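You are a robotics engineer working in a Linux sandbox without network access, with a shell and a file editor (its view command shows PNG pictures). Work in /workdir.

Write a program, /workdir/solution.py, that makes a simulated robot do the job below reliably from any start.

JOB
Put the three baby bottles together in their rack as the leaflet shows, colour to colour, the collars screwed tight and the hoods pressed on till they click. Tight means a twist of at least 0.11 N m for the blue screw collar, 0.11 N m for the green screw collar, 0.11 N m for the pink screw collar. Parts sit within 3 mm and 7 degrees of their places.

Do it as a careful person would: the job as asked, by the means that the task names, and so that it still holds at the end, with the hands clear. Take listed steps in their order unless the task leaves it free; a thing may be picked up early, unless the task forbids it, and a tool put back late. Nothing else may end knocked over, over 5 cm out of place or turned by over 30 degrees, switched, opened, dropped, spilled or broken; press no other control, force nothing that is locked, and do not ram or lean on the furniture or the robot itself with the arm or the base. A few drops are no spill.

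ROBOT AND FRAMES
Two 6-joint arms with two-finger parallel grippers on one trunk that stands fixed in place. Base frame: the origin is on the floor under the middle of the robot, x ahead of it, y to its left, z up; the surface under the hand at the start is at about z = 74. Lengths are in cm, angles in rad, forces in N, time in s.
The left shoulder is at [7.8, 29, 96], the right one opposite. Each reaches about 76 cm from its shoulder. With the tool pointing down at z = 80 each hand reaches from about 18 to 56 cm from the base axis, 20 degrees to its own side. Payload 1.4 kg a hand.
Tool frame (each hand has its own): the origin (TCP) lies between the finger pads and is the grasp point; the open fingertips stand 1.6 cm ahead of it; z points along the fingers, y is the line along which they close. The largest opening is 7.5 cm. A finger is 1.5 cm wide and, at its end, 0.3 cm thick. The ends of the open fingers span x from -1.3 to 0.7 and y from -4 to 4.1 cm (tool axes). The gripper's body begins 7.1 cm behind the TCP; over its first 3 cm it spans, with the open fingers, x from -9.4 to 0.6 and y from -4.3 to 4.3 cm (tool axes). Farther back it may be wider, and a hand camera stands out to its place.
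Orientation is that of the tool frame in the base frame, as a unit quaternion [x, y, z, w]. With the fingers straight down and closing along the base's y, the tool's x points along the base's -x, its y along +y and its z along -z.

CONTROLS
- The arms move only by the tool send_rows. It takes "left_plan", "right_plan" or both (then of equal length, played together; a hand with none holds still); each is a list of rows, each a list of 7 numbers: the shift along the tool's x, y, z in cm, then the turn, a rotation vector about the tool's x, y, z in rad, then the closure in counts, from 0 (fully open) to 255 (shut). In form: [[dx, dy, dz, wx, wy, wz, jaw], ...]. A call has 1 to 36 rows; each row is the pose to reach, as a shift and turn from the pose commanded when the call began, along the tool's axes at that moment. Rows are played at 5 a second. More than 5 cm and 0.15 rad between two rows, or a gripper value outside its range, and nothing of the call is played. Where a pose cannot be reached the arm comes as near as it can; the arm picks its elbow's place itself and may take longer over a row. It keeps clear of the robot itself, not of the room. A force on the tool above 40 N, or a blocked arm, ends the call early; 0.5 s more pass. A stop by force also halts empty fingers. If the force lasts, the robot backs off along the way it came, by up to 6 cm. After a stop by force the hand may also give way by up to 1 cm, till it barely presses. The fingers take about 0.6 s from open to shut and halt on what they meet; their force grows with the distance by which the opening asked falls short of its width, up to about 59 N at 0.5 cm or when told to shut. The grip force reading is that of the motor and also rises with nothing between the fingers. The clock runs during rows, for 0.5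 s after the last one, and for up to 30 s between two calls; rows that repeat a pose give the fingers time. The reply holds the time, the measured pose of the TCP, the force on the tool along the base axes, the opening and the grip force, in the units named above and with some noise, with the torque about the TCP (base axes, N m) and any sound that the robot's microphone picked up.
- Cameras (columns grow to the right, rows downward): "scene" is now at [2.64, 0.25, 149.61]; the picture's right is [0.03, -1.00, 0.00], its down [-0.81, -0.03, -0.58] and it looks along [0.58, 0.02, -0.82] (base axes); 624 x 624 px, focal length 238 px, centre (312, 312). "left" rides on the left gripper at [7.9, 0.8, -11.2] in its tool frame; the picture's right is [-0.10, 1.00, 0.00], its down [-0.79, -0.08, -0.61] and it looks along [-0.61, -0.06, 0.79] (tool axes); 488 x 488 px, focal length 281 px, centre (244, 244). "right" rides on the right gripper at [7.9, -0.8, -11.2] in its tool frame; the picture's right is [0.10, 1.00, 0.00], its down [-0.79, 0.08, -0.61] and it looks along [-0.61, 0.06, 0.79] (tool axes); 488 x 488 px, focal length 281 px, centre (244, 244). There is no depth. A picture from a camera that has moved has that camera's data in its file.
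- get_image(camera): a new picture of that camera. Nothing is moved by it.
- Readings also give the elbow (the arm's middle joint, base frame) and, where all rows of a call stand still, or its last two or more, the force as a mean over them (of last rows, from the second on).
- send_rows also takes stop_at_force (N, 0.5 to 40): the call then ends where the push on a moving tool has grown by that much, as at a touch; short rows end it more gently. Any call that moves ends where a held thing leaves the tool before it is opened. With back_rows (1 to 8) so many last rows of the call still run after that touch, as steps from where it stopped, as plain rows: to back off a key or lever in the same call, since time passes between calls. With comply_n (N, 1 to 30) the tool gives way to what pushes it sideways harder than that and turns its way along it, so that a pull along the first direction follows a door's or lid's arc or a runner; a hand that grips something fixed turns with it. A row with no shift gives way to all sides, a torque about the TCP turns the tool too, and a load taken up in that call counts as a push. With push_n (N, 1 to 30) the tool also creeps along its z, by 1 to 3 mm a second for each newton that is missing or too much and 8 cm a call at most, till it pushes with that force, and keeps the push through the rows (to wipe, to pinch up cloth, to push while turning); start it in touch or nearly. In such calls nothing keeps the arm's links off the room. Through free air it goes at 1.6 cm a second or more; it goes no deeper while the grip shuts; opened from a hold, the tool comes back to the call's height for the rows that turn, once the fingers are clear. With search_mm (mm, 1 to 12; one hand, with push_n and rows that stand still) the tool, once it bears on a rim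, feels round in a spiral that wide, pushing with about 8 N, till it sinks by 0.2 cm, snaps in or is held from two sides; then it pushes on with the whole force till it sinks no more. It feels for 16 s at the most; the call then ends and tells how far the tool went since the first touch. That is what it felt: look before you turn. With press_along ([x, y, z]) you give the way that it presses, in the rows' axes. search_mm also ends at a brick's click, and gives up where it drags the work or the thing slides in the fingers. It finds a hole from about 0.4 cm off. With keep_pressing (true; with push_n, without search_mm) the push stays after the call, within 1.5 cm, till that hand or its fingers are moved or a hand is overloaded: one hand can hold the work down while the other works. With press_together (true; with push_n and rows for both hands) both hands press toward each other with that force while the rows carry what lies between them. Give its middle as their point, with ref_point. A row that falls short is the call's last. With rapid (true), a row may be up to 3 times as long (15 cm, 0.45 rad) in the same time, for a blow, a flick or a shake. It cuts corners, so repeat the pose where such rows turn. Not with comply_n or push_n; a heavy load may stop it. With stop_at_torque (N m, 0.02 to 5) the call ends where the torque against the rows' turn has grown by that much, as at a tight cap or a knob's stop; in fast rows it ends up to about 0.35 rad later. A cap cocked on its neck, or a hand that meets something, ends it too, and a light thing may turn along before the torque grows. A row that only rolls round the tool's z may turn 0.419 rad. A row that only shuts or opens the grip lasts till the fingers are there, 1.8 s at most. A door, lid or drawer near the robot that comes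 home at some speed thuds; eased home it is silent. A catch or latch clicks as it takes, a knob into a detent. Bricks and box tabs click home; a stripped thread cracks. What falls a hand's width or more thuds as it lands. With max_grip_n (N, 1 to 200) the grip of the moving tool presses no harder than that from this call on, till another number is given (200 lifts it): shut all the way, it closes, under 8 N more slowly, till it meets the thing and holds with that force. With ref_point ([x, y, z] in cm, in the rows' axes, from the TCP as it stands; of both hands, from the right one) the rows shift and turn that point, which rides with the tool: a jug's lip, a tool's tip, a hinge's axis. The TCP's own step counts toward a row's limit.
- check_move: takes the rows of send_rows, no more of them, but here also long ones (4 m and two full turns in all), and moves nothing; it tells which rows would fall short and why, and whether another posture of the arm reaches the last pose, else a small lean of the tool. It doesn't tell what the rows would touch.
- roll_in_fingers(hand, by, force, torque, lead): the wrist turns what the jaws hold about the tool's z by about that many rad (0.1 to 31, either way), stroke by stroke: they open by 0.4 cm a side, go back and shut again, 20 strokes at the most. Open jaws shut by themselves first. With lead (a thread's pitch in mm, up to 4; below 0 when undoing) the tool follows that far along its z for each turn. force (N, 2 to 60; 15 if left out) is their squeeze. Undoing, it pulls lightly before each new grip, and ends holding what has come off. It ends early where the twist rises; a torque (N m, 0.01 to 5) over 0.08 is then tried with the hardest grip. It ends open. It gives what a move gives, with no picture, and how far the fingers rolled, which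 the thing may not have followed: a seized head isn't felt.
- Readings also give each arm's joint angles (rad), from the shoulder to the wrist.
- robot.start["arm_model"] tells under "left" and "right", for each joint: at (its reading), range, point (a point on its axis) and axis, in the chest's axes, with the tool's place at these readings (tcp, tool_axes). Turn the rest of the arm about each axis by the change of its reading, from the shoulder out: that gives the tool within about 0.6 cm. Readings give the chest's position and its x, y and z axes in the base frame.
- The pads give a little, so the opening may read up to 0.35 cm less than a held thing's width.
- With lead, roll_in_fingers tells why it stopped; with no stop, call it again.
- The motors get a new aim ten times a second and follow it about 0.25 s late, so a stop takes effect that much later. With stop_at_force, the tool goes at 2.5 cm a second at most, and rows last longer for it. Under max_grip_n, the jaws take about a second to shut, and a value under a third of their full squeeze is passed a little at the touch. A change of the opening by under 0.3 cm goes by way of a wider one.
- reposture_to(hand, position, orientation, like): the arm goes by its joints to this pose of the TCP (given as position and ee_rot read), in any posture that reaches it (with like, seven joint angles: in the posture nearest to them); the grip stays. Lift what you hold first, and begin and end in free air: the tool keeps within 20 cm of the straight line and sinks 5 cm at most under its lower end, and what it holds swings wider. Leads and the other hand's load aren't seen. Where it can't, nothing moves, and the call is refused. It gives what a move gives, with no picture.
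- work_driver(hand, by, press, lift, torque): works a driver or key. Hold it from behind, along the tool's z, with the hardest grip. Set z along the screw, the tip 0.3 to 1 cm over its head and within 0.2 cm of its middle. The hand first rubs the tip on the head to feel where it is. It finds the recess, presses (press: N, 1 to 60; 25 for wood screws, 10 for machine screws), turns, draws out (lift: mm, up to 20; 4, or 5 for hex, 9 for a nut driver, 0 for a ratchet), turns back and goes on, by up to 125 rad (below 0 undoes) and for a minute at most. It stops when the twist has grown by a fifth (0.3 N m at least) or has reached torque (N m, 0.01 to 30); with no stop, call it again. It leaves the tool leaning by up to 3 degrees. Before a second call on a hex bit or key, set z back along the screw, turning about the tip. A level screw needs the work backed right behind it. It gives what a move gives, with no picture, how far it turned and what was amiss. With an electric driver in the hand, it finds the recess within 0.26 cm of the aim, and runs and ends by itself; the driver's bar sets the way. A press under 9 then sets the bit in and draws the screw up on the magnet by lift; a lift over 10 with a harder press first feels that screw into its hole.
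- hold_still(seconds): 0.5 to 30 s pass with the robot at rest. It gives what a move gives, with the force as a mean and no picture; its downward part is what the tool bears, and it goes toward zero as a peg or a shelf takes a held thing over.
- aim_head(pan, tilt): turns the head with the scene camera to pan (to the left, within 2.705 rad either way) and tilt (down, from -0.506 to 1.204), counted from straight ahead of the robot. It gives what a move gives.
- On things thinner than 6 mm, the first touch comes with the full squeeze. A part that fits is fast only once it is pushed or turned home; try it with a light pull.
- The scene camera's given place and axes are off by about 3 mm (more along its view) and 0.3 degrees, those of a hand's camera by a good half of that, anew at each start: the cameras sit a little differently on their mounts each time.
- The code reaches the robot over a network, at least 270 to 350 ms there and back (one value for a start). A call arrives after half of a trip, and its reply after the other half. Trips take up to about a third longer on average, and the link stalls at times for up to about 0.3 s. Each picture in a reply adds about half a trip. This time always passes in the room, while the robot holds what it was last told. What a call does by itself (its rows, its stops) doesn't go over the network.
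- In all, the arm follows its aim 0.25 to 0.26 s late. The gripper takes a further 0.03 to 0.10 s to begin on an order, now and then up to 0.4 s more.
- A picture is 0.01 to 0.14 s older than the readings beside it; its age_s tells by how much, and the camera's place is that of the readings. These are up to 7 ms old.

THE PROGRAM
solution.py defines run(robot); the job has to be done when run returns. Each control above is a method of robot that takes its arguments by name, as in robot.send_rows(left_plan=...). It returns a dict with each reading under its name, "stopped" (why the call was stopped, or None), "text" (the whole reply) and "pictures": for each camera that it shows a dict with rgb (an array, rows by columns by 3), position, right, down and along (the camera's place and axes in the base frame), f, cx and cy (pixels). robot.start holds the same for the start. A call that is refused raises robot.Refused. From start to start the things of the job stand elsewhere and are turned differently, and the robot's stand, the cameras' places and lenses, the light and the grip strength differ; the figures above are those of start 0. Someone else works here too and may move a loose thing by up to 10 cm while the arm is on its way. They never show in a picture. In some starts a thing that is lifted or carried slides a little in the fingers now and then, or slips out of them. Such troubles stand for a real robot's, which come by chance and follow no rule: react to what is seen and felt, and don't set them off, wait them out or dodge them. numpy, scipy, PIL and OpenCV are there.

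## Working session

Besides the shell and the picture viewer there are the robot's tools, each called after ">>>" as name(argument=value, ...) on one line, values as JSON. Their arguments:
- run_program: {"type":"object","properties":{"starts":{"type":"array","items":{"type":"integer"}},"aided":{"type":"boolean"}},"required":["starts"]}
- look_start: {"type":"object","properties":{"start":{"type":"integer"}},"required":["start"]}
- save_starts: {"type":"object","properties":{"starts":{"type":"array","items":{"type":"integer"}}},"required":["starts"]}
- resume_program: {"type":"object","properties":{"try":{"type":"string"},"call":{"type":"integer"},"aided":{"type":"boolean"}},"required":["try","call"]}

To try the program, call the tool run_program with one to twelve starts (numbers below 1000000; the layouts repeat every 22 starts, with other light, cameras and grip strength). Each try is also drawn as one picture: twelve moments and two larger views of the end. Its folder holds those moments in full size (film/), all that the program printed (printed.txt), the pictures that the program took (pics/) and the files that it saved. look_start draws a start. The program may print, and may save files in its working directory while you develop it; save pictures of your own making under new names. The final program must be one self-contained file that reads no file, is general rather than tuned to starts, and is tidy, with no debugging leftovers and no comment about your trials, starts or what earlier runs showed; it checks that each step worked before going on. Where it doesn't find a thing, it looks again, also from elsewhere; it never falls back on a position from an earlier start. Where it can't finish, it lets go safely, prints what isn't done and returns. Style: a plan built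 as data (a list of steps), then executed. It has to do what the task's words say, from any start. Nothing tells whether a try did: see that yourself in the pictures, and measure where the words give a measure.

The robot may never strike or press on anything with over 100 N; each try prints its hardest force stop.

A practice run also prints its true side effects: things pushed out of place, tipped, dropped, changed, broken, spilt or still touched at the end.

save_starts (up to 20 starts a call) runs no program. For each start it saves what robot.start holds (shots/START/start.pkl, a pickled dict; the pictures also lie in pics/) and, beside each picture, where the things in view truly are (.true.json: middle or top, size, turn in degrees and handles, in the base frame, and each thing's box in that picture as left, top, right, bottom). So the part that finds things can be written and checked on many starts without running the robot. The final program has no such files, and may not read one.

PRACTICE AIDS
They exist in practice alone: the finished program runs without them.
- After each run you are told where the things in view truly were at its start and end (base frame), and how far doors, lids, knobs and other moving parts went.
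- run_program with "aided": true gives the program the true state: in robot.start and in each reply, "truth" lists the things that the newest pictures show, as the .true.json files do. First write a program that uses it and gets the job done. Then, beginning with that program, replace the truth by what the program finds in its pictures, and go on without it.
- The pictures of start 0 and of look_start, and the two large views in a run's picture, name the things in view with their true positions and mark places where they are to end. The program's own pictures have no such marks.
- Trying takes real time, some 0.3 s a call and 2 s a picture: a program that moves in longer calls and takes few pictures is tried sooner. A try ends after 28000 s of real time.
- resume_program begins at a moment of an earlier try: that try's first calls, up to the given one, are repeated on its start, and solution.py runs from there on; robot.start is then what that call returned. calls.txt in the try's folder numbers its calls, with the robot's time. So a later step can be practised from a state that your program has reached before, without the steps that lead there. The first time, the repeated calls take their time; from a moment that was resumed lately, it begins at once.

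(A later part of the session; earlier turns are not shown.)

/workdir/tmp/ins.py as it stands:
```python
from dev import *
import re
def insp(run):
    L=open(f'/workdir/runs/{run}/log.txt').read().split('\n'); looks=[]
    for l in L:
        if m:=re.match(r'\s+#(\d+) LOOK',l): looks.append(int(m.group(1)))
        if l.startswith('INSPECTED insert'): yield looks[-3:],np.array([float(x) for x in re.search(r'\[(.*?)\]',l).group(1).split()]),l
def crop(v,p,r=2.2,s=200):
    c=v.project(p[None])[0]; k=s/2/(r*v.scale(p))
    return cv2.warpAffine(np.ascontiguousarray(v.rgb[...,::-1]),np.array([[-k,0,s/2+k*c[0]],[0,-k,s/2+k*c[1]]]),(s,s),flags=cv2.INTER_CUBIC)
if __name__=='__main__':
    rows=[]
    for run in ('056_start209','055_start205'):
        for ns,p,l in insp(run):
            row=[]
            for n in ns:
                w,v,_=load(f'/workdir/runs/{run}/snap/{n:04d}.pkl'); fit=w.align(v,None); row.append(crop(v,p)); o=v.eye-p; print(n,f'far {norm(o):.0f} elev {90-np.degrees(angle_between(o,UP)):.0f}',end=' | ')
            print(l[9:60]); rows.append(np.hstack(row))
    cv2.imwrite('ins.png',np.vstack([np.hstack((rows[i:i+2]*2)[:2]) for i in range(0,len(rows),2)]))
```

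```bash
cd /workdir && cat src/45_find.py && cat src/40_fit.py && cat src/20_shapes.py
```

```text
# ---------------------------------------------------------------------------
# Finding the furniture and the loose parts in pictures.
# ---------------------------------------------------------------------------

RING_PITCH, POST_PITCH = 9.3, 9.5

# The ways in which a part can rest: the tilt of its axis (degrees) and how unlikely that is.
STANCES = {
    "bottle": [(0, 0), (90, 0.02), (180, 0.05)],
    "tube": [(78.5, 0), (180, 0.05)],
    "insert": [(0, 0), (180, 0.01), (74, 0.035), (90, 0.055)],
    "teat": [(0, 0), (106, 0.04)],
    "collar": [(0, 0), (180, 0.04), (90, 0.04)],
    "hood": [(0, 0), (180, 0.07), (90, 0.06)],
}


def find_flat(view, thing, span, turn_span=0.1):
    """Slide and turn a piece of furniture, within these spans, to where the picture shows it best."""
    for blur, step, turn in ((2.5, 1.0, 0.07), (1.3, 0.4, 0.025), (0.7, 0.15, 0.008)):
        points, tangents, tints = view.outline(thing, spacing=3)
        normals = view.normals(apply(thing.local, points), tangents @ axes(thing.local).T)[1]
        steps, turns = (size * np.arange(-round(limit / size), round(limit / size) + 1) for size, limit in ((step, span), (turn, turn_span)))
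        poses = displaced(thing.local, grid(steps, steps, [0], [0], [0], turns))
        scores = np.concatenate([view.agreement(view.project(apply(part, points)), normals, tints, blur).mean(1)
                                 for part in np.array_split(poses, 1 + len(poses) // 400)])
        thing.local, span, turn_span = poses[scores.argmax()], 2 * step, turn
    return scores.max()


def floor_under(points, furniture):
    """The height of the table, or of the board or plate on it, under each point."""
    floor = np.full(points.shape[:-1], TABLE)
    for thing in furniture:
        inside = (abs(apply(inv(thing.local), points)[..., :2]) < thing.shape.half[:2]).all(-1)
        floor[inside] = TABLE + thing.shape.height
    return floor


def rested(shape, poses, furniture):
    """The poses, raised or lowered till the shape just touches the floor."""
    points = apply(poses, np.vstack([shape.rims, shape.skin]))
    return shift(0, 0, (floor_under(points, furniture) - points[..., 2]).max(-1)) @ poses


def on_the_level(shape, poses, furniture):
    feet = apply(poses, shape.rims[::3])
    return np.ptp(floor_under(feet + 0.4 * unit(feet - feet.mean(-2, keepdims=True)), furniture), axis=-1) == 0


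def settled(kind, poses, furniture):
    """The poses as the floor would have them: clear of any step, a part takes one of its stances."""
    shape, stances, axis = SHAPES[kind], rad([tilt for tilt, _ in STANCES[kind]]), poses[..., :3, 2]
    centre, tilt = shift(0, 0, shape.ball[0]), angle_between(axis, UP)
    turn = (stances[abs(tilt[..., None] - stances).argmin(-1)] - tilt) * on_the_level(shape, poses, furniture)
    moves = np.concatenate([0 * axis, unit(np.cross(UP, axis)) * turn[..., None]], -1)
    return rested(shape, displaced(poses @ centre, moves) @ inv(centre), furniture)


def stance_poses(kind):
    """Every resting attitude of a part, with its ball at the origin, and how unlikely each is."""
    rows = np.array([(heading, rad(tilt), odds) for tilt, odds in STANCES[kind]
                     for heading in np.linspace(0, 2 * np.pi, 24 if 0 < tilt < 180 else 1, endpoint=False)])
    return rot(2, rows[:, 0]) @ rot(1, rows[:, 1]) @ shift(0, 0, -SHAPES[kind].ball[0]), rows[:, 2]


class Finder:
    """Looks for loose parts in a few pictures; known things hide what lies behind them."""

    def __init__(self, views, furniture, known, spots):
        self.views, self.furniture, self.known = views, furniture, list(known)
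        self.spots = spots + UP * (floor_under(spots, furniture) - spots[:, 2])[:, None]
        self.random = np.random.default_rng(0)

    def blobs(self, thing, height):
        """How much a ball of the thing's tint seems to float at this height over each spot."""
        centres, tints = self.spots + height * UP, thing.pieces[0].tints
        tint = tints[BAND if thing.shape.band else BODY]
        turns = np.linspace(0, 2 * np.pi, 12, endpoint=False)
        normals = np.stack([np.cos(turns), np.sin(turns)], 1)
        total, weights = np.zeros(len(centres)), np.full(len(centres), 2.0)
        for view in self.views:
            shown = np.flatnonzero(view.shows(centres))
            if len(shown):
                scale, pixels = view.scale(centres[shown]), view.project(centres[shown])[:, None]
                rim = thing.shape.ball[1] * scale[:, None, None] * normals
                like = likeness(unlikeness(QUANTUM * view.blurred(2.5)[1], tint), tint).astype("f4")
                filled = sum(share * view.sample(like, pixels + part * rim) for part, share in ((0.45, 0.35), (0.8, 0.35), (1.4, -0.7)))
                rimmed = view.agreement(pixels + rim, normals, tints[BODY], view.blur_for(centres[shown].mean(0), 0.2 * thing.shape.ball[1]))
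                total[shown] += np.minimum(scale, 8) * (filled * (1 if thing.shape.band else 0.5) + rimmed).mean(1)
                weights[shown] += np.minimum(scale, 8)
        return total / weights

    def witnesses(self, point):
        """The pictures that show a point best."""
        around = point + grid([-2, 2], [-2, 2], [0])
        worth = [(view.shows(around) & ~view.hidden(around, self.known)).mean() ** 2 * min(view.scale(point), 10) for view in self.views]
        return [self.views[k] for k in np.argsort(worth)[::-1][:3] if worth[k] >= 0.2 * max(worth)]

    def scores(self, thing, poses, views, length, slide=0):
        """The mean agreement of the thing's edges at each of some poses close to its own; from close by, a small part is looked at more sharply."""
        total, count = np.zeros(len(poses)), 12.0
        for view in views:
            points, tangents, tints = view.outline(thing, self.known, 3.0 if length < 0.3 else 4.5)
            if len(points):
                normals = view.normals(apply(thing.local, points), tangents @ axes(thing.local).T)[1]
                slides = grid(*[np.arange(-slide, slide + 1)] * 2) * 0.08 * view.scale(thing.middle())
                pixels = view.project(apply(poses, points)) + slides[:, None, None]
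                weights = np.where(tints.any(1), 1, 0.5)
                blur = view.blur_for(thing.middle(), length * min(1, 5.5 * thing.shape.ball[1] ** 2 / view.scale(thing.middle())))
                total += (view.agreement(pixels, normals, tints, blur) @ weights).max(0)
                count += weights.sum()
        return total / count

    def polish(self, thing, views):
        """Shift and tilt a thing on the floor till it fits best; it prefers to lie low."""
        centre = shift(0, 0, thing.shape.ball[0])
        for size, length in ((1, 0.35), (0.6, 0.35), (0.5, 0.18), (0.25, 0.18)):
            moves = self.random.normal(size=(90, 6)) * size * [0.4, 0.4, 0, 0.12, 0.12, 0.1] * np.minimum(np.arange(90), 1)[:, None]
            moves[::2, 3:5] = 0
            poses = settled(thing.kind, displaced(thing.local @ centre, moves) @ inv(centre), self.furniture)
            thing.local = poses[(self.scores(thing, poses, views, length) - 0.12 * pos(poses @ centre)[:, 2]).argmax()]
        return self.score(thing, views)

    def score(self, thing, views):
        return self.scores(thing, thing.local[None], views, 0.15, slide=3)[0]

    def taken(self, points, radius):
        """Whether a ball of this radius at each point would sit in a known thing."""
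        taken = np.zeros(points.shape[:-1], bool)
        for thing in self.known:
            for piece in thing.pieces:
                if isinstance(piece.shape, Lathe):
                    height, size = piece.shape.ball or (2.0, piece.shape.radius)
                    local = apply(inv(thing.pose() @ piece.offset), points.reshape(-1, 3)).reshape(points.shape)
                    taken |= (norm(local - height * UP) < 0.7 * (size + radius)) | piece.shape.holds(local)
        return taken

    def best_at(self, kind, colour, centres):
        """The best fit of a part whose ball is about over the centre given for each of its stances, with its score."""
        views, trials = self.witnesses(centres.mean(0) + 2 * UP), []
        for attitude, odds, centre in zip(*stance_poses(kind), centres):
            thing = Thing(kind, rested(SHAPES[kind], shift(centre) @ attitude, self.furniture), colour)
            poses = shift(grid(*[np.arange(-2, 3) * 0.2 * thing.shape.ball[1]] * 2, [0])) @ thing.local
            scores = self.scores(thing, poses, views, 0.35)
            thing.local = poses[scores.argmax()]
            trials.append((scores.max() - odds, odds, thing))
        trials = sorted(trials, key=lambda trial: -trial[0])[:4]
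        return max(((self.polish(thing, views) - odds, thing) for score, odds, thing in trials if score >= trials[0][0] - 0.08),
                   key=lambda trial: trial[0])

    def band_fits(self, thing):
        """Whether the thing's band, if it has one, shows the thing's own colour."""
        if not thing.shape.band:
            return True
        points, tint = apply(thing.local, Lathe.circles([(thing.shape.radius + 0.02, np.mean(thing.shape.band))], 0.4)), np.zeros(2)
        for view in self.witnesses(thing.middle()):
            tint += (view.shows(points) & ~view.hidden(points, self.known + [thing])) @ view.sample(view.tones, view.project(points))[:, 1:]
        return thing.colour == max(COLOURS, key=lambda colour: unit(np.array(TINTS[colour])) @ tint)

    def find(self, kind, colour, count=1, least=0.36):
        """Up to count parts of one sort."""
        probe, trials = Thing(kind, np.eye(4), colour), []
        heights = np.round(-apply(stance_poses(kind)[0], probe.shape.rims)[..., 2].min(1) * 2) / 2
        maps = {height: self.blobs(probe, height) * ~self.taken(self.spots + height * UP, probe.shape.ball[1]) for height in set(heights)}
        best = np.max(list(maps.values()), 0)
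        for _ in range(20 + 6 * count):
            if best.max() < 0.05 or sum(score > 0.55 for score, _ in trials) >= count:
                break
            near = np.flatnonzero(norm((self.spots - self.spots[best.argmax()])[:, :2]) < 2.5)
            best[near] = 0
            score, thing = self.best_at(kind, colour, self.spots[[near[maps[height][near].argmax()] for height in heights]])
            if 0.3 < score < 0.5:
                second = self.best_at(kind, colour, np.tile(thing.point(thing.shape.ball[0]) * [1, 1, 0] + TABLE * UP, (len(heights), 1)))
                score, thing = max((score, thing), second, key=lambda trial: trial[0])
            ball = thing.point(thing.shape.ball[0])
            rivals = [trial for trial in trials if norm(trial[1].point(thing.shape.ball[0]) - ball) < 1.5 * thing.shape.ball[1]
                      or norm(trial[1].middle() - thing.middle()) < 2]
            free = norm((self.spots - ball)[:, :2]).min() < 1 and not self.taken(ball, thing.shape.ball[1])
            if score > max([least] + [rival for rival, _ in rivals]) and free and self.band_fits(thing):
                trials = [trial for trial in trials if trial not in rivals] + [(score, thing)]
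        trials.sort(key=lambda trial: -trial[0])
        self.known += [thing for _, thing in trials[:count]]
        return [thing for _, thing in trials[:count]]
class Fit:
    """Brings the estimate into line with one picture."""

    def __init__(self, view, things, estimate):
        self.view, self.estimate = view, estimate
        self.things = [thing for thing in things if thing.holder in (None, view.arm)]
        self.total = np.zeros(len(estimate.cov))
        self.information = np.zeros_like(estimate.cov)
        self.support, self.count, self.outlines = Counter(), Counter(), {}
        self.random = np.random.default_rng(0)
        self.trace()

    def trace(self, things=None):
        for thing in things or self.things:
            self.outlines[thing] = self.view.outline(thing, self.things)

    def edges(self, thing):
        points, tangents, tints = self.outlines[thing]
        pose = thing.pose()
        return apply(pose, points), tangents @ axes(pose).T, tints

    def nudge(self, d):
        self.total = self.total + d
        self.estimate.nudge(d)
        self.view.locate()

    def search(self, cov, pixels_at, normals, tints, blurs=(5, 2.5, 1.3)):
        """The displacement, drawn from cov, under which edges agree best with the picture."""
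        values, vectors = np.linalg.eigh(cov)
        root = vectors * np.sqrt(np.maximum(values, 0))
        spread = norm(pixels_at(root.T) - pixels_at(np.zeros((1, 6)))).mean(1)
        best = np.zeros((1, 6))
        for k, blur in enumerate(blurs):
            if blur > 1.5 * spread.max() and k < len(blurs) - 1:
                continue
            first = len(best) == 1
            count = int(np.clip(25 * np.prod(1 + 1.5 * spread / blur), 100, 2500)) if first else 400
            noise = self.random.normal(size=(count, 6)) * (1.3 if first else np.minimum(0.7, 0.8 * blur / (spread + 1e-9)))
            trial = np.vstack([best, best[np.arange(count) % len(best)] + noise])
            score = np.concatenate([self.view.agreement(pixels_at(part @ root.T), normals, tints, blur).mean(1)
                                    for part in np.array_split(trial, 1 + count // 400)])
            best = trial[np.argsort((trial ** 2).sum(1) * 0.004 / blur - score)[:8]]
        return root @ best[0]

    def take(self, item, link, d):
        """Nudge everything as is likeliest if link @ item's error is d."""
        block = self.estimate.blocks[item]
        cross = self.estimate.cov[:, block] @ link.T
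        self.nudge(cross @ np.linalg.solve(link @ cross[block], d))

    def fingers(self):
        view, (points, tangents) = self.view, along_line(FINGER_OUTLINE, 0.25)
        return apply(view.tool, finger_points(points, view.width)), finger_points(tangents, 0) @ axes(view.tool).T, np.zeros((2 * len(points), 2))

    def find_mount(self):
        """Shift a hand's camera to where the outlines of its fingers have the dark on their inner side."""
        view, (points, tangents, _) = self.view, self.fingers()
        inward = 1.5 * view.normals(points, tangents)[1] * np.repeat([[1], [-1]], len(points) // 2, 0)
        moves, brightness = grid(*[np.linspace(-0.5, 0.5, 21)] * 2, np.linspace(-1, 1, 21)), view.tones[..., 0].copy()
        pixels = view.project(points, view.pose @ shift(moves))
        contrast = np.tanh((view.sample(brightness, pixels - inward) - view.sample(brightness, pixels + inward)) / 0.4).mean(1)
        self.take(view.mount, np.eye(3, 6), moves[contrast.argmax()])

    def find_hand(self):
        view = self.view
        found = [self.edges(thing) for thing in self.things if not thing.holder]
        points, tangents, tints = (column[::1 + len(column) // 350] for column in map(np.vstack, zip(*found)))
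        if len(points) > 20:
            link, camera = view.arm.error_map(view.q), view.given @ view.mount.offset
< truncated lines 254-273 >
....c_[normals * view.f, -(normals * (pixels - view.centre)).sum(1)] @ axes(view.pose).T
        pull /= ((points - view.eye) @ view.pose[:3, 2])[:, None]

        def about(origin, frame=np.eye(4)):
            return np.c_[pull @ axes(frame), np.cross(points - origin, pull) @ axes(frame)]

        columns = {view.mount: -about(view.eye, view.tool @ view.given)}
        if thing:
            columns[thing] = about(pos(thing.pose()), view.tool if thing.holder else np.eye(4))
            if view.arm and not thing.holder:
                columns[view.arm] = -about(pos(view.tool)) @ view.arm.error_map(view.q)
        weight = (strength > 0.02) / (1 + (miss / (0.3 * reach)) ** 2) ** 2 * min(1, 40 / len(miss)) / 0.6 ** 2
        # The edges of one thing err together by a part of a pixel, and most so in the size that they give it.
        middle = points.mean(0)
        shared = about(middle, along(middle, unit(middle - view.eye)))
        shared *= np.array([0.2, 0.2, 0.7 if thing and thing.kind in SHAPES else 0.25, 0.2, 0.2, 0.2]) / (np.sqrt((shared ** 2).mean(0)) + 1e-6)
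        J = np.c_[np.hstack(list(columns.values())), miss]
        rest = J - shared @ np.linalg.solve((shared.T * weight) @ shared + np.eye(6), (shared.T * weight) @ J)
        self.support[thing], self.count[thing] = ((abs(rest[:, -1]) < 1.2) & (strength > 0.025)).mean(), len(miss)
        normal = (J[:, :-1].T * weight) @ rest
        return np.r_[tuple(blocks[item] for item in columns)], normal[:, :-1], normal[:, -1]

    def refine(self, reaches, leave_out=(), least=0.0):
        """Pull the edges onto the picture's; with things left out, what the others do not tell stays as it was found."""
        view, cov, start = self.view, self.estimate.cov, self.total * bool(leave_out)
        for reach in reaches:
            found = [(thing, *self.edges(thing)) for thing in self.things if thing not in leave_out]
            if view.arm and not view.arm.held and view.width > 2.2:
                found.append((None, *self.fingers()))
            self.information, slope = np.zeros_like(cov), np.zeros(len(cov))
            for thing, points, tangents, tints in found:
                if len(points) >= 6:
                    index, information, pull = self.measure(thing, points, tangents, tints, reach)
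                    if self.support[thing] >= least:
                        self.information[np.ix_(index, index)] += information
                        slope[index] += pull
            total = start + cov @ np.linalg.solve(np.eye(len(cov)) + self.information @ cov, slope + self.information @ (self.total - start))
            self.nudge(total - self.total)

    def quality(self):
        """The share of the expected edges that were found."""
        seen = [thing for thing in self.things if not thing.holder]
        return (10 + sum(self.support[thing] * self.count[thing] for thing in seen)) / (10 + sum(self.count[thing] for thing in seen))

    def commit(self):
        cov = self.estimate.cov
        cov = cov @ np.linalg.inv(np.eye(len(cov)) + self.information @ cov)
        self.estimate.cov = (cov + cov.T) / 2
# ---------------------------------------------------------------------------
# Shapes: their visible edges, what they hide and how far a point is from them.
# Tangents run so that the shape lies on the same side of every outer edge.
# ---------------------------------------------------------------------------

CREASE, BODY, BAND = range(3)


class Lathe:
    """A body of revolution about z; its section runs out along the bottom, up and in again."""

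    CELL, PAD = 0.05, 7.0

    def __init__(self, section, band=None, ball=None):
        self.section = np.array(section + section[:1], float)
        self.band, self.ball = band, ball
        self.radius, self.height = self.section.max(0)
        self.middle = np.array([0, 0, self.height / 2])
        self.reach = np.hypot(self.radius, self.height / 2)
        self.runs = np.diff(self.section, axis=0)
        self.normals = unit(self.runs[:, ::-1] * [1, -1])
        corners, before = self.section[:-1], np.roll(self.normals, 1, 0)
        core = corners - 0.012 * (before + self.normals) * (corners[:, :1] > 0)
        self.core = np.vstack([core, core[:1]])
        # A hoop is a radius and a height, the normals to either side and between them, whether it is sharp, and its sort.
        hoops = np.c_[corners, before, self.normals, unit(before + self.normals), (before * self.normals).sum(1) < 0.64, np.full(len(core), CREASE)]
        self.hoops = np.vstack([hoops[corners[:, 0] > 0]] + [[self.radius + 0.01, z, 1, 0, 1, 0, 0, way, True, BAND] for z, way in zip(band or (), (-1, 1))])
        size = ((np.array([self.height + 2 * self.PAD, self.radius + self.PAD])) / self.CELL).astype(int)
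        solid = cv2.fillPoly(np.zeros(size, "u1"), [np.round((self.section + [0, self.PAD]) / self.CELL).astype("i4")], 1)
        self.field = self.CELL * (cv2.distanceTransform(1 - solid, cv2.DIST_L2, 5) - cv2.distanceTransform(solid, cv2.DIST_L2, 5))
        self.girths = self.CELL * (solid * np.arange(size[1])).max(1)
        self.rims = self.circles(self.section[cv2.convexHull(self.section.astype("f4"), returnPoints=False)[:, 0]], 0.7)
        self.skin = self.circles(np.vstack([along_line(self.section, 1.1)[0], self.section]), 1.1)
        self.skin = self.skin[np.unique(np.round(self.skin / 1.1), axis=0, return_index=True)[1]]

    @staticmethod
    def circles(rings, step):
        turns = [np.linspace(0, 2 * np.pi, max(4, int(2 * np.pi * r / step)), endpoint=False) for r, _ in rings]
        return np.vstack([np.stack([r * np.cos(a), r * np.sin(a), z + 0 * a], 1) for (r, z), a in zip(rings, turns) if r > 0])

    def distance(self, points):
        r = np.hypot(points[..., 0], points[..., 1]) / self.CELL + 0.5
        z = (points[..., 2] + self.PAD) / self.CELL + 0.5
        rows, columns = self.field.shape
        return self.field[np.clip(z, 0, rows - 1).astype(int), np.clip(r, 0, columns - 1).astype(int)]

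    def girth(self, points):
        return self.girths[np.clip((points[..., 2] + self.PAD) / self.CELL + 0.5, 0, len(self.girths) - 1).astype(int)]

    def breadth(self, points):
        """How far the body extends along y, to either side, at points of its xz plane."""
        return np.sqrt(np.maximum(self.girth(points) ** 2 - points[..., 0] ** 2, 0))

    def holds(self, points):
        """Whether points lie in the body or its hollow."""
        return norm(points[..., :2]) < self.girth(points)

    def hides(self, points, eye):
        """Whether the body lies between each point and the eye."""
        D, far = unit(eye - points), norm(eye - points)[:, None]
        (r0, z0), (dr, dz) = self.core[:-1].T, np.diff(self.core, axis=0).T
        dz = np.where(abs(dz) < 1e-4, 1e-4, dz)
        e, f = r0 + dr / dz * (points[:, 2:] - z0), dr / dz * D[:, 2:]
        a = (D[:, :2] ** 2).sum(1)[:, None] - f * f + 1e-12
        b = (points[:, :2] * D[:, :2]).sum(1)[:, None] - e * f
        square = b * b - a * ((points[:, :2] ** 2).sum(1)[:, None] - e * e)
        t = (np.array([-1, 1])[:, None, None] * np.sqrt(np.maximum(square, 0)) - b) / a
        part = (points[:, 2:] + t * D[:, 2:] - z0) / dz
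        return ((square > 0) & (part >= 0) & (part <= 1) & (t > 0.06) & (t < far)).any((0, 2))

    def edges(self, eye, step):
        """Points, tangents and sorts of the outline, the creases and the band's borders as the eye sees them."""
        off, bearing = np.hypot(*eye[:2]) + 1e-9, np.arctan2(eye[1], eye[0])
        (r, z), (nr, nz), (low, high) = self.section[:-1].T, self.normals.T, self.band or (0, 0)
        cosine = (r - nz * (eye[2] - z) / (nr + 1e-12)) / off
        grazed = (abs(cosine) < 1) & (abs(nr) > 1e-6) & (r + self.runs[:, 0] / 2 > 0)
        run, share = shares(np.maximum(1, (norm(self.runs) / step + 0.5).astype(int)) * grazed)
        r, z = (self.section[run] + share[:, None] * self.runs[run]).T
        sides = np.array([r, z, np.arccos(cosine[run]), *unit(self.runs[run]).T, 0 * r, *self.normals[run].T, BODY + (low < z) * (z < high)])
        run, share = shares(np.maximum(6, (2 * np.pi * self.hoops[:, 0] / step).astype(int)))
        (r, z, *normals, sharp, sorts), a = self.hoops[run].T, 2 * np.pi * share
        front, back = (normals[k] * (off * np.cos(a) - r) + normals[k + 1] * (eye[2] - z) > 0 for k in (0, 2))
        circles = np.array([r, z, a, 0 * r, 0 * r, 1 + 0 * r, *normals[4:], np.where(front != back, BODY, sorts)])
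        mirror = np.where(np.arange(9) == 2, -1, 1)[:, None]
        r, z, a, dr, dz, round_, nr, nz, sorts = np.hstack([sides, mirror * sides, circles[:, (front != back) | (front * sharp > 0)]])
        c, s = np.cos(a + bearing), np.sin(a + bearing)
        points, tangents = np.stack([r * c, r * s, z], 1), np.stack([dr * c - round_ * s, dr * s + round_ * c, dz], 1)
        across = unit(np.cross(tangents, points - eye))
        way = np.where((across * np.stack([nr * c, nr * s, nz], 1)).sum(1) < 0, -1, 1)[:, None]
        sorts[(sorts == BODY) & self.hides(points + 0.2 * way * across + 0.3 * unit(eye - points), 2 * points - eye)] = CREASE
        shown = ~self.hides(points, eye)
        return points[shown], (tangents * way)[shown], sorts[shown].astype(int)


class Slab:
    """A box that stands on z = 0 with its middle over the origin."""

    def __init__(self, *size):
        self.half = np.array(size, float) / 2
        self.height = size[2]
        self.middle, self.reach = self.half * UP, norm(self.half)

    def distance(self, points):
        out = abs(points - self.middle) - self.half
        return norm(np.maximum(out, 0)) + np.minimum(out.max(-1), 0)

    def edges(self, eye, step):
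        corners = self.half[:2] * np.array([[1, 1], [1, -1], [-1, -1], [-1, 1], [1, 1]])
        lines = []
        for a, b in zip(corners[:-1], corners[1:]):
            z = 0 if (a + b) @ (eye[:2] - a) > 0 else self.height
            lines.append(along_line([[*a, z], [*b, z]], 2 * step))
        points, tangents = map(np.vstack, zip(*lines))
        return points, tangents, np.full(len(points), BODY)


# A ball is the height and radius of the plainest blob of a part.
SHAPES = {
    "bottle": Lathe([(0, 0), (2.2, 0), (2.56, 0.42), (2.54, 7.55), (2.05, 8.35), (2.05, 9.8), (1.77, 9.8), (1.77, 8.25), (2.28, 7.2), (2.28, 0.3),
                     (0, 0.3)], band=(3.1, 5.7), ball=(4.4, 2.5)),
    "tube": Lathe([(0, 0), (0.4, 0), (0.4, 5.32), (1.64, 6.75), (1.64, 7.76), (2.02, 7.76), (2.02, 7.96), (1.22, 7.96), (1.22, 8.92),
                   (0.97, 8.92), (0.97, 7.95), (0, 7.95)], ball=(7.3, 1.8)),
    "insert": Lathe([(0, 0), (0.88, 0), (0.88, 0.85), (1.1, 0.85), (1.1, 1.7), (0, 1.7)], ball=(0.9, 1.15)),
    "teat": Lathe([(0, 0), (2.03, 0), (2.03, 0.3), (1.57, 0.3), (1.57, 2.23), (1.1, 2.88), (0.57, 3.5), (0.57, 4.3), (0.45, 4.62), (0, 4.7)],
                  ball=(1.2, 2.0)),
    "collar": Lathe([(2.19, 0), (2.51, 0), (2.55, 1.88), (2.12, 1.88), (2.12, 2.55), (1.6, 2.55), (1.6, 1.68), (2.19, 1.68)], ball=(1.2, 2.55)),
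    "hood": Lathe([(0, 0), (2.49, 0), (2.45, 1.35), (2.43, 3.0), (2.19, 4.17), (1.59, 4.78), (0, 4.8)], ball=(2.2, 2.8)),
}
RING = Lathe([(2.65, 0.8), (3.08, 0.8), (3.08, 2.8), (2.82, 2.8), (2.65, 2.5)])
POST = Lathe([(0, 0.8), (1.0, 0.8), (1.0, 4.8), (0.55, 4.8), (0.55, 2.0), (0, 2.0)])
PLATE, BOARD, LEAFLET = Slab(9.5, 28, 0.8), Slab(30, 24.5, 0.8), Slab(30, 42, 0.5)

# Tints on the red-green and yellow-blue axes, counted from the grey of the table; (0, 0) stands for none.
TINTS = {"blue": (-0.58, -0.66), "green": (-0.68, 0.26), "pink": (0.76, 0.04), "insert": (0.63, 1.05), "teat": (0.22, 0.44),
         "tube": (-0.06, -0.1), "bottle": (-0.05, -0.1), "board": (0.33, 0.59), None: (0, 0)}
COLOURS = ("blue", "green", "pink")


class Piece:
    """A shape at an offset, with a tint for each sort of its edges."""

    def __init__(self, shape, offset=(0, 0, 0), body=None, band=None, depth=1.0):
        self.shape, self.offset = shape, shift(offset)
        self.tints = depth * np.array([TINTS[None], TINTS[body], TINTS[band]])


class Thing:
    """A rigid thing; its pose is in the tool's frame while it is held."""

    def __init__(self, kind, pose, colour=None, pieces=None):
        self.kind, self.colour, self.local = kind, colour, pose
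        self.pieces = pieces or [Piece(SHAPES[kind], body=kind if kind in TINTS else colour, band=colour, depth=0.45 if kind == "hood" else 1)]
        self.shape = self.pieces[0].shape
        self.holder, self.inspections = None, 0
        self.seated = self.clicked = False

    def __str__(self):
        return f"{self.colour} {self.kind}" if self.colour else self.kind

    def pose(self):
        return self.holder.tool() @ self.local if self.holder else self.local

    def point(self, height):
        return pos(self.pose() @ shift(0, 0, height))

    def middle(self):
        return self.point(self.shape.height / 2)

    def nudge(self, d):
        self.local = displaced(self.local, d)

    def scatter(self, spread):
        """The covariance of the pose under shifts and turns of this spread, about the TCP if held, else about the middle."""
        link = np.eye(6)
        link[:3, 3:] = np.cross(np.eye(3), pos(self.local) - (0 if self.holder else self.middle())).T
        return link @ np.diag(np.square(spread)) @ link.T

    def distance(self, points):
        return np.min([piece.shape.distance(apply(inv(self.pose() @ piece.offset), points)) for piece in self.pieces], 0)


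# The gripper in its tool frame: the outline of a finger (y counts from its pad) and spheres (x, y, z, radius).
FINGER_OUTLINE = np.array([[0.62, 1.78, -3.78], [0.59, 0.75, -1.24], [0.57, 0.26, 1.51], [0.5, 0.01, 1.5], [-0.52, 0, 1.48], [-1.79, 0.01, 0.09],
                           [-4.18, 0.17, -2.57]])
FINGER_HULL = np.vstack([FINGER_OUTLINE, [[0.7, 3.3, -5.6], [0.7, 0, -5.6], [-5.3, 0, -3.5], [-9.5, 0, -5.4], [-9.5, 3.0, -5.6]]])
FINGER_END = grid([0.6, -0.65], [0, 0.35], [1.58])
FINGER_POINTS = np.vstack([FINGER_END, FINGER_END.mean(0)] + [along_line(line, step)[0] for line, step in (
    ([[0.6, 0, 1.6], [0.7, 0, -5.5]], 1.0), ([[0.6, 0.35, 1.6], [0.65, 0.6, -0.4], [0.7, 1.3, -2.3], [0.7, 3.0, -5.5]], 0.9),
    ([[-0.65, 0, 1.6], [-5.4, 0, -3.5], [-9.5, 0, -5.4]], 1.2), ([[-0.65, 0.35, 1.6], [-2.9, 0.7, -0.8], [-5.4, 1.7, -3.5], [-9.0, 2.8, -5.4]], 1.2),
    ([[-0.4, 0.5, 0.6], [-2.0, 1.6, -2.5], [-4.0, 3.0, -5.5]], 1.4), ([[-0.65, 0, 1.6], [-1.8, 0, 0.4]], 0.4), ([[-0.65, 0.35, 1.6], [-1.8, 0.5, 0.4]], 0.4))])
HAND_SPHERES = np.vstack([
    np.c_[grid(np.linspace(-9, 0, 5), np.linspace(-3.6, 3.6, 5), [-6.4]), np.full(25, 1.1)],
    np.c_[grid([-8, -4.4, -0.8], [-2.8, 2.8], [-7.8]), np.full(6, 2.0)],
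    [[-4.4, 0, z, 3.6] for z in (-10.5, -13.5, -16.5, -19)],
    [[x, 0, -12.2, 1.4] for x in (0, 2, 4, 6)]])


def finger_points(points, width):
    return np.vstack([(points + [0, width / 2, 0]) * [1, side, 1] for side in (1, -1)])
```

```bash
cd /workdir && cat devhook.py && cat tmp/sum.sh && cat tmp/ins3.py && cat dev.py
```

```text
# ---- development hook ----
import pickle, os, time as _time, traceback, zlib
np.set_printoptions(precision=2, suppress=True, linewidth=200)
import sys as _sys, types as _types
_S = _types.ModuleType('S'); _sys.modules['S'] = _S
for _n, _v in list(globals().items()):
    if isinstance(_v, type) and _v.__module__ == __name__:
        _v.__module__ = 'S'; setattr(_S, _n, _v)
LOG = open('log.txt', 'a', buffering=1)
def log(*a): print(*a, file=LOG)
class Rec:
    def __init__(s, r, n=0): s.r = r; s.start = r.start; s.Refused = r.Refused; s.n = n; s.t = 0; s.truth = None; s.f = open('calls.pkl', 'ab')
    def __getattr__(s, k):
        def call(**a):
            try: r = getattr(s.r, k)(**a)
            except s.Refused as e: log(f'  #{s.n} !! REFUSED', k, e); raise
            s.n += 1; s.t = r.get('time', s.t)
            if r.get('truth') and k == 'get_image': s.truth = r['truth']
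            extra = [l for l in r['text'].split('\n') if not l.startswith(('left_', 'right_', 'time', 'chest', 'head', 'left joints', 'right joints', 'taken'))]
            if extra or r.get('stopped'): log(f'  #{s.n} t={s.t} !!', r.get('stopped') or '', *extra)
            s.last = r
            return r
        return call
def _shared(): return dict(SHAPES, RING=RING, POST=POST, PLATE=PLATE, BOARD=BOARD, LEAFLET=LEAFLET)
def snapshot(obj, name):
    ids = {id(v): k for k, v in _shared().items()}
    class P(pickle.Pickler):
        def persistent_id(s, o): return 'robot' if isinstance(o, Rec) else ids.get(id(o))
    with open(name, 'wb') as f: P(f).dump(obj)
def restore(name, robot=None):
    class U(pickle.Unpickler):
        def persistent_load(s, k): return robot if k == 'robot' else _shared()[k]
    return U(open(name, 'rb')).load()
def overlay(fit, rgb, sc=2):
    v = fit.view; im = cv2.resize(np.ascontiguousarray(rgb[..., ::-1]), None, fx=sc, fy=sc, interpolation=cv2.INTER_CUBIC)
    for t in fit.things:
        P = fit.edges(t)[0]
        if len(P):
            col = (0, 0, 255) if fit.support.get(t, 0) < .5 else (0, 255, 255)
            for a, b in (v.project(P) + .5) * sc:
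                if 0 <= a < im.shape[1] - 1 and 0 <= b < im.shape[0] - 1: im[int(b):int(b) + 2, int(a):int(a) + 2] = col
    return im
_follow = Arm.follow
def follow(s, path, load=0.0, *a, **k):
    q0, sag = s.q, s.extra_lead.copy(); _follow(s, path, load, *a, **k)
    pickle.dump(dict(n=s.robot.n, arm=s.name, q0=q0, path=np.array(path), cmd=s.command, q=s.q, sag=sag, reading=s.reading, load=load, F=s.force, T=s.torque, held=str(s.held)), s.robot.f); s.robot.f.flush()
    d = difference(s.tool(path[-1]), s.tool())
    log(f'  #{s.robot.n} t={s.robot.t} {s.name[0]} {len(path)}r at', pos(s.tool()), 'miss', d[:3], 'dq', np.round((s.q - path[-1]) * 1e3).astype(int), 'F', s.force, 'T', s.torque, 'w', s.width)
Arm.follow = follow
_view = World.view
PIC = [None]
def view(s, arm=None):
    os.makedirs('snap', exist_ok=True); rob = s.robot
    v = _view(s, arm); p = PIC[0] = rob.last['pictures'][arm.name if arm else 'scene']
    snapshot((s, arm, dict(p, rgb=cv2.imencode('.png', p['rgb'])[1]), rob.truth), f'snap/{rob.n:04d}.pkl')
    return v
World.view = view
_commit = Fit.commit
def tilt_of(T): return np.degrees(angle_between(T[:3, 2], UP))
def commit(s):
    _commit(s); w = s.view; rob = ROBOT[0]
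    cv2.imwrite(f'snap/{rob.n:04d}.jpg', overlay(s, PIC[0]['rgb']))
    msg = ''
    if w.arm:
        d = w.arm.error_map(w.q) @ s.total[s.estimate.blocks[w.arm]]; msg = f'{w.arm.name[0]} dp {d[:3]} dw {np.degrees(d[3:]).round(1)}'
    moved = [f'{t}:{s.total[s.estimate.blocks[t]][:3]}/{np.degrees(norm(s.total[s.estimate.blocks[t]][3:])):.0f}d s{s.support[t]:.2f}n{s.count[t]}' for t in sorted(s.things, key=lambda t: t is not FOCUS[0]) if t is FOCUS[0] or norm(s.total[s.estimate.blocks[t]][:3]) > .3]
    log(f'  #{rob.n} LOOK q={s.quality():.2f} n={sum(s.count.values())}', msg, *moved[:3], truth_note(FOCUS[0]))
Fit.commit = commit
ROBOT = [None]; FOCUS = [None]
def kind_of(n): return 'hood' if 'hood' in n else n.split()[-1]
def truth_note(thing):
    if thing is None: return ''
    c = [t for t in ROBOT[0].truth or [] if kind_of(t['name']) == thing.kind and norm(thing.middle() - t['centre']) < 4]
    return ' '.join(f"ERR {thing.middle() - t['centre']} t{tilt_of(thing.pose()):.0f}/{t['tilt']}" for t in c)
def wrap(cls, name, before=None, after=None):
    f = getattr(cls, name)
    def g(*a, **k):
        if before: before(*a)
        r = f(*a, **k)
        if after: after(r, *a)
        return r
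    setattr(cls, name, g)
def say(leg): return f"{leg.arm.name} lean {np.degrees(np.arctan2(-leg.grip[2,0],-leg.grip[2,2])):.0f} w{leg.width:.2f} d{leg.doubt:g} final {leg.final} fall {leg.fall:.2f} rest {pos(leg.rest)} t{tilt_of(leg.rest):.0f}"
def focus(j, t, leg, *a, what=''): FOCUS[0] = t; log(what, t, t.middle(), f't{tilt_of(t.pose()):.0f}', say(leg))
for _n in ('pick', 'set_down', 'set_in'): wrap(Job, _n, lambda *a, _n=_n: focus(*a, what=_n.upper()))
for _n in ('screw', 'press'): wrap(Job, _n, lambda j, k, c: FOCUS.__setitem__(0, j.stacks[c][k]))
wrap(Planner, 'cheapest', after=lambda r, p: r[0] > 7 and log(f'   plan {p.thing} cost {r[0]:.1f} legs {len(r[1])} sites {len(p.sites)}'))
wrap(Job, 'seek', after=lambda r, j, t, v, rad_, least: log(f'   seek {t} r{rad_} -> {r:.2f}', t.middle(), f't{tilt_of(t.pose()):.0f}'))
wrap(Job, 'sits', after=lambda r, j, t, c, *a: log('   sits', r, t, t.middle() - pos(j.seat_of(t.kind, c)) - t.shape.middle, f't{tilt_of(t.pose()):.1f}', *a))
wrap(Arm, 'dip', before=lambda a, p, d: a.held and log('   DIP', np.array(d), 'offset', JOB[0].offset_now(a.held)), after=lambda r, a, p, d: a.held and log('   dipped', JOB[0].offset_now(a.held)))
wrap(Arm, 'wriggle', before=lambda a, g, f: log('   WRIGGLE'))
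wrap(Job, 'draw_near', before=lambda j, t: (FOCUS.__setitem__(0, t), log('DRAW', t, t.middle())))
wrap(Job, 'inspect', after=lambda r, j, t: log('INSPECTED', t, t.middle(), f't{tilt_of(t.pose()):.0f}', truth_note(t)))
wrap(Job, 'fallen_in', after=lambda r, j, k, c: r and log('FALLEN_IN', r, 'seated' if r.seated else 'cocked', r.middle(), truth_note(r)))
wrap(Job, 'let_go', before=lambda j, a: log('LET_GO', a.held))
JOB = [None]; COL = [None]
wrap(Job, 'enter', before=lambda j, t, leg, c, g: (JOB.__setitem__(0, j), COL.__setitem__(0, c)), after=lambda r, j, t, *a: log('   ENTER', t, r))
Job.offset_now = lambda j, t: t.point(0) - pos(j.seat_of(t.kind, COL[0]))
_second = World.second_guess
def second_guess(s, fit, doubted, item, cov, merit, *flip):
    m = merit(fit); r = _second(s, fit, doubted, item, cov, merit, *flip); log(f'   second guess {"FLIP " * len(flip)}{item if isinstance(item, Thing) else "arm"} {m:.2f} ->', f'{merit(r):.2f} TAKEN' if r is not fit else 'kept'); return r
World.second_guess = second_guess
wrap(Job, 'stance_at', after=lambda r, *a: log('   stance', r[0].name, f'lean {np.degrees(np.arccos(-r[1][2,2])):.0f}', np.degrees(r[2][[0, -1]])))
wrap(Arm, 'close', after=lambda r, a, f: log(f'  #{a.robot.n} closed', a.width, a.robot.last.get(a.name + '_grasp_force')))
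wrap(Job, 'search', after=lambda r, j: log('FOUND', *[f'{t}{t.middle()[:2].round().astype(int)}t{tilt_of(t.pose()):.0f}' for t in j.world.things if t.kind in SHAPES and not t.seated], 'MISSING', dict(j.missing())))
_attempt = attempt
def attempt(job, skill, *a):
    n = job.robot.n; log('STEP', skill, *a, f'#{n} t={job.robot.t} cpu={_time.process_time():.0f}')
    snapshot((job, (skill, *a)), f'step{n:04d}.pkl')
    r = _attempt(job, skill, *a)
    if r: log('TROUBLE', skill, *a, r); log(''.join(traceback.format_tb(r.__traceback__)[1:]).count('\n') and ' < '.join(f'{f.name}:{f.lineno}' for f in traceback.extract_tb(r.__traceback__) if f.name != 'g'))
    return r
_run = run
def run(robot):
    ROBOT[0] = Rec(robot)
    try: _run(ROBOT[0])
    except Exception as e: log('CRASH', traceback.format_exc()); print('CRASH', repr(e))
    log('END', f't={ROBOT[0].t} cpu={_time.process_time():.0f}', 'MB', __import__('resource').getrusage(0).ru_maxrss // 1024)
def resume(robot, run_, n, until=None):
    rob = ROBOT[0] = Rec(robot, n); job, step = restore(f'/workdir/runs/{run_}/step{n:04d}.pkl', rob)
    job.world.floor, job.world.berth = TABLE, 0; job.approached = getattr(job, 'approached', set())
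    job.world.room = [t for t in job.world.room if t.kind != 'platform']
    for a in job.world.arms: a.mishaps = []
    for t in job.world.things: t.inspections = getattr(t, 'inspections', 0)
    if run_ < '047':
        for a in job.world.arms:
            job.world.estimate.reset(a.mount, np.r_[0.2, 0.2, 0.3, rad([0.17] * 3)]); a.extremes[:4, :3] = grid([0.6, -0.65], [-0.35, 0.35], [1.58])
    if until is False: return job
    plan = [s for s in PLAN[max(0, (PLAN.index(step) - 1) // 3 * 3 + 1):until] if s.skill != 'seat' and PLAN.index(s) >= PLAN.index(step) or s.skill == 'seat' and s.kind not in job.stacks[s.colour]]
    log('UNDONE', execute(job, plan)); attempt(job, 'finish')
#!/bin/bash
for d in /workdir/runs/$1*; do echo "== $(basename $d) $(grep ^END $d/log.txt)"; grep -E "^(TROUBLE|CRASH)|!!|FLIP.*TAKEN" $d/log.txt | grep -v "heard: snap" | sed -E 's/  +/ /g' | cut -c1-150 | head -${2:-14}; done
from ins import *
def support(run,n,p,tilt):
    w,v,_=load(f'/workdir/runs/{run}/snap/{n:04d}.pkl'); t=min([t for t in w.things if t.kind=='insert' and not t.seated],key=lambda t:norm(t.middle()-p))
    t.local=rested(t.shape,shift(p)@rot(1,rad(tilt)),w.furniture); w.estimate.reset(t,t.scatter(w.leeway(t,NUDGED))); return w.align(v,t).support[t]
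for run in sys.argv[1:]:
    for ns,p,l in insp(run):
        print(run[4:],l[17:],*[f't{tilt} '+str(np.array([support(run,n,p,tilt) for n in ns])) for tilt in (0,180)],sep=' | ')
"""offline helpers"""
import sys; sys.path.insert(0,'/workdir')
import S, pickle, glob, os
from S import *
np.set_printoptions(precision=2, suppress=True, linewidth=200)
def _shared(): return dict(SHAPES, RING=RING, POST=POST, PLATE=PLATE, BOARD=BOARD, LEAFLET=LEAFLET)
def restore(name, robot=None):
    class U(pickle.Unpickler):
        def persistent_load(s, k): return robot if k == 'robot' else _shared()[k]
    return U(open(name, 'rb')).load()
def load(name):
    """world, view (as before the fit), truth"""
    w, arm, p, truth = restore(name)
    p = dict(p, rgb=cv2.imdecode(p['rgb'], 1)); v = View(p, arm.mount if arm else w.head, arm); v.rgb = p['rgb']
    return w, v, truth
def calls(run):
    out = []
    with open(f'/workdir/runs/{run}/calls.pkl', 'rb') as f:
        while True:
            try: out.append(pickle.load(f))
            except EOFError: return out
def side_view(v, pose, r=3.4, z0=-.5, z1=11.5, k=60):
    """picture resampled on the plane through the thing's axis, facing the camera"""
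    eye = apply(inv(pose), v.eye[None])[0]; b = np.arctan2(eye[1], eye[0])
    Z, R = np.meshgrid(np.arange(z1, z0, -1 / k), np.arange(-r, r, 1 / k), indexing='ij')
    d = np.hypot(*eye[:2]); c = abs(R) / d
    a = b + np.sign(R) * np.arccos(c)
    P = np.stack([abs(R) * np.cos(a), abs(R) * np.sin(a), Z], -1)
    px = v.project(apply(pose, P.reshape(-1, 3))).reshape(R.shape + (2,)).astype('f4')
    im = cv2.remap(v.rgb[..., ::-1].copy(), px, None, cv2.INTER_CUBIC)
    for z in range(int(np.ceil(z0)), int(z1) + 1):
        y = int((z1 - z) * k); cv2.line(im, (0, y), (12, y), (0, 255, 255)); cv2.putText(im, str(z), (12, y + 4), 0, .4, (0, 255, 255))
    for x in range(-int(r), int(r) + 1):
        X = int((x + r) * k); cv2.line(im, (X, 0), (X, 12), (0, 255, 255))
    return im
def kind_of(n): return 'hood' if 'hood' in n else n.split()[-1]
def true_pose(t):
    T = rot(2, rad(t['yaw'])) @ rot(0, rad(t['tilt'])) if t['tilt'] else np.eye(4)
    return shift(t['centre']) @ T @ shift(0, 0, -t['size'][2] / 2)
def survey_dir(s): return glob.glob(f'/workdir/runs/02[23]_start{s}')[0]
def truth_of(s):
    out = []
    for t in pickle.load(open(survey_dir(s) + '/truth.pkl', 'rb')):
        k = kind_of(t['name'])
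        if k in SHAPES and not any(kind_of(o['name']) == k and norm(np.array(o['centre']) - t['centre']) < 1.5 for o in out): out.append(t)
    return out
```

```bash
cd /workdir && cat src/30_view.py | head -120 && sed -n 60,95p src/40_fit.py
```

```text
# ---------------------------------------------------------------------------
# Pictures, and one Gaussian estimate of all poses that they correct.
# ---------------------------------------------------------------------------

BLURS = (5, 2.5, 1.3, 0.7)
QUANTUM = np.float32(2e-4)


def likeness(distance, tint):
    return 1 / (1 + (distance / (0.06 + 0.3 * norm(tint))) ** 2)


def unlikeness(colours, tints):
    """How far colours (a tint and its glare) lie from tints; glare bleaches the pale teats."""
    pale = norm(tints - TINTS["teat"]) < 0.01
    return norm(colours[..., :2] - tints.astype("f4")) * (1 - 0.75 * pale * colours[..., 2])


def camera_pose(picture):
    u, _, vt = np.linalg.svd(np.array([picture["right"], picture["down"], picture["along"]]).T)
    pose = shift(picture["position"])
    pose[:3, :3] = u @ vt
    return pose


class Estimate:
    """The joint covariance of everything that can be nudged."""

    def __init__(self):
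        self.blocks, self.cov = {}, np.zeros((0, 0))

    def reset(self, item, cov):
        """Forget what was known of item."""
        if item not in self.blocks:
            self.blocks[item] = slice(len(self.cov), len(self.cov) + len(cov))
            self.cov = np.pad(self.cov, (0, len(cov)))
        self.loosen(item, cov, keep=0.0)

    def loosen(self, item, cov, keep=1.0):
        block = self.blocks[item]
        self.cov[block] *= np.reshape(keep, (-1, 1))
        self.cov[:, block] *= keep
        self.cov[block, block] += (np.diag(np.square(cov)) if np.ndim(cov) == 1 else cov) + 1e-10 * np.eye(len(cov))

    def of(self, item):
        return self.cov[self.blocks[item], self.blocks[item]]

    def nudge(self, d):
        for item, block in self.blocks.items():
            item.nudge(d[block])


class Mount:
    """How a camera sits off its given place, in its own axes, and the tint that it gives to grey."""

    def __init__(self):
        self.offset, self.grey = np.eye(4), None

    def nudge(self, d):
        self.offset = displaced(self.offset, d)


class View:
    """One picture. With an arm it is that hand's, and follows the estimate of the hand's pose."""

    def __init__(self, picture, mount, arm=None):
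        self.mount, self.arm, self.held = mount, arm, arm and arm.held
        self.given = arm.camera if arm else camera_pose(picture)
        if arm:
            self.q, self.width = arm.q.copy(), arm.width
        self.f, self.centre, self.size = picture["f"], np.array([picture["cx"], picture["cy"]]) - 0.5, len(picture["rgb"])
        r, g, b = np.moveaxis(np.log(cv2.GaussianBlur(picture["rgb"].astype("f4"), (0, 0), 0.6) + 12), -1, 0)
        self.tones = np.dstack([(r + g + b) / 3, 1.5 * (r - g), 1.2 * ((r + g) / 2 - b)])
        self.glare, self.blurs = np.clip((np.exp(b) - 207) / 30, 0, 1), {}
        self.locate()
        self.cover = np.zeros((self.size, self.size), "u1")
        if arm:
            self.mask_gripper()
        self.balance()

    def balance(self):
        """Take the camera's colour cast, as seen on the table, out of the tones."""
        if self.mount.grey is None:
            points = grid(np.arange(25, 75, 0.7), np.arange(-55, 55, 0.7), [TABLE])
            tints, grey = self.sample(self.tones, self.project(points[self.shows(points)]))[:, 1:], np.array([0.06, 0.13])
            for reach in (0.3, 0.15, 0.08, 0.05):
                grey = np.median(tints[norm(tints - grey) < max(reach, np.percentile(norm(tints - grey), 5))], 0)
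            self.mount.grey = grey
        self.tones[..., 1:] -= self.mount.grey

    def locate(self):
        self.tool = self.arm.tool(self.q) if self.arm else np.eye(4)
        self.pose = self.tool @ self.given @ self.mount.offset
        self.eye = pos(self.pose)

    def mask_gripper(self):
        """Mark the fingers with 1 and the gripper's body with 2."""
        body = grid([-9.7, 0.7], [-4.6, 4.6], [-5.4, -9.5])
        for value, hull in [(1, half) for half in np.split(finger_points(FINGER_HULL, self.width), 2)] + [(2, body)]:
            hull = cv2.convexHull(np.round(self.project(apply(self.tool, hull))).astype("i4"))
            cv2.fillConvexPoly(self.cover, hull, value)
            cv2.polylines(self.cover, [hull], True, value, 9)
        self.cover[int(0.82 * self.size):, int(0.15 * self.size):int(0.85 * self.size)] = 2

    def project(self, points, pose=None):
        local = apply(inv(self.pose if pose is None else pose), points)
        return self.centre + self.f * local[..., :2] / np.maximum(local[..., 2:], 0.5)

    def scale(self, points):
        """Pixels to the centimetre at these points."""
        return self.f / norm(points - self.eye)

    def blur_for(self, point, length):
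        return BLURS[abs(np.log(np.array(BLURS) / (length * self.scale(point)))).argmin()]

    def sample(self, image, pixels):
        flat = pixels.reshape(-1, pixels.shape[-2], 2).astype("f4") / round(self.size / len(image))
        return cv2.remap(image, flat, None, cv2.INTER_LINEAR, borderMode=cv2.BORDER_REPLICATE).reshape(pixels.shape[:-1] + image.shape[2:])

    def shows(self, points):
        pixels = view.project(points, view.pose @ shift(moves))
        contrast = np.tanh((view.sample(brightness, pixels - inward) - view.sample(brightness, pixels + inward)) / 0.4).mean(1)
        self.take(view.mount, np.eye(3, 6), moves[contrast.argmax()])

    def find_hand(self):
        view = self.view
        found = [self.edges(thing) for thing in self.things if not thing.holder]
        points, tangents, tints = (column[::1 + len(column) // 350] for column in map(np.vstack, zip(*found)))
        if len(points) > 20:
            link, camera = view.arm.error_map(view.q), view.given @ view.mount.offset
            d = self.search(link @ self.estimate.of(view.arm) @ link.T, lambda d: view.project(points, displaced(view.tool, d) @ camera),
                            view.normals(points, tangents)[1], tints)
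            self.take(view.arm, link, d)
            self.trace()

    def find_thing(self, thing):
        points, _, tints = self.outlines[thing]
        if len(points) > 8:
            parent = self.view.tool if thing.holder else np.eye(4)
            d = self.search(self.estimate.of(thing), lambda d: self.view.project(apply(parent @ displaced(thing.local, d), points)),
                            self.view.normals(*self.edges(thing)[:2])[1], tints)
            self.take(thing, np.eye(6), d)
            self.trace([thing])

    def measure(self, thing, points, tangents, tints, reach):
        """Normal equations from the edges of one thing (None: the fingers)."""
        view, blocks = self.view, self.estimate.blocks
        pixels, normals = view.normals(points, tangents)
        miss, strength = view.find_edges(pixels, normals, tints, reach)
        pull = np.c_[normals * view.f, -(normals * (pixels - view.centre)).sum(1)] @ axes(view.pose).T
        pull /= ((points - view.eye) @ view.pose[:3, 2])[:, None]

        def about(origin, frame=np.eye(4)):
            return np.c_[pull @ axes(frame), np.cross(points - origin, pull) @ axes(frame)]

        columns = {view.mount: -about(view.eye, view.tool @ view.given)}
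```

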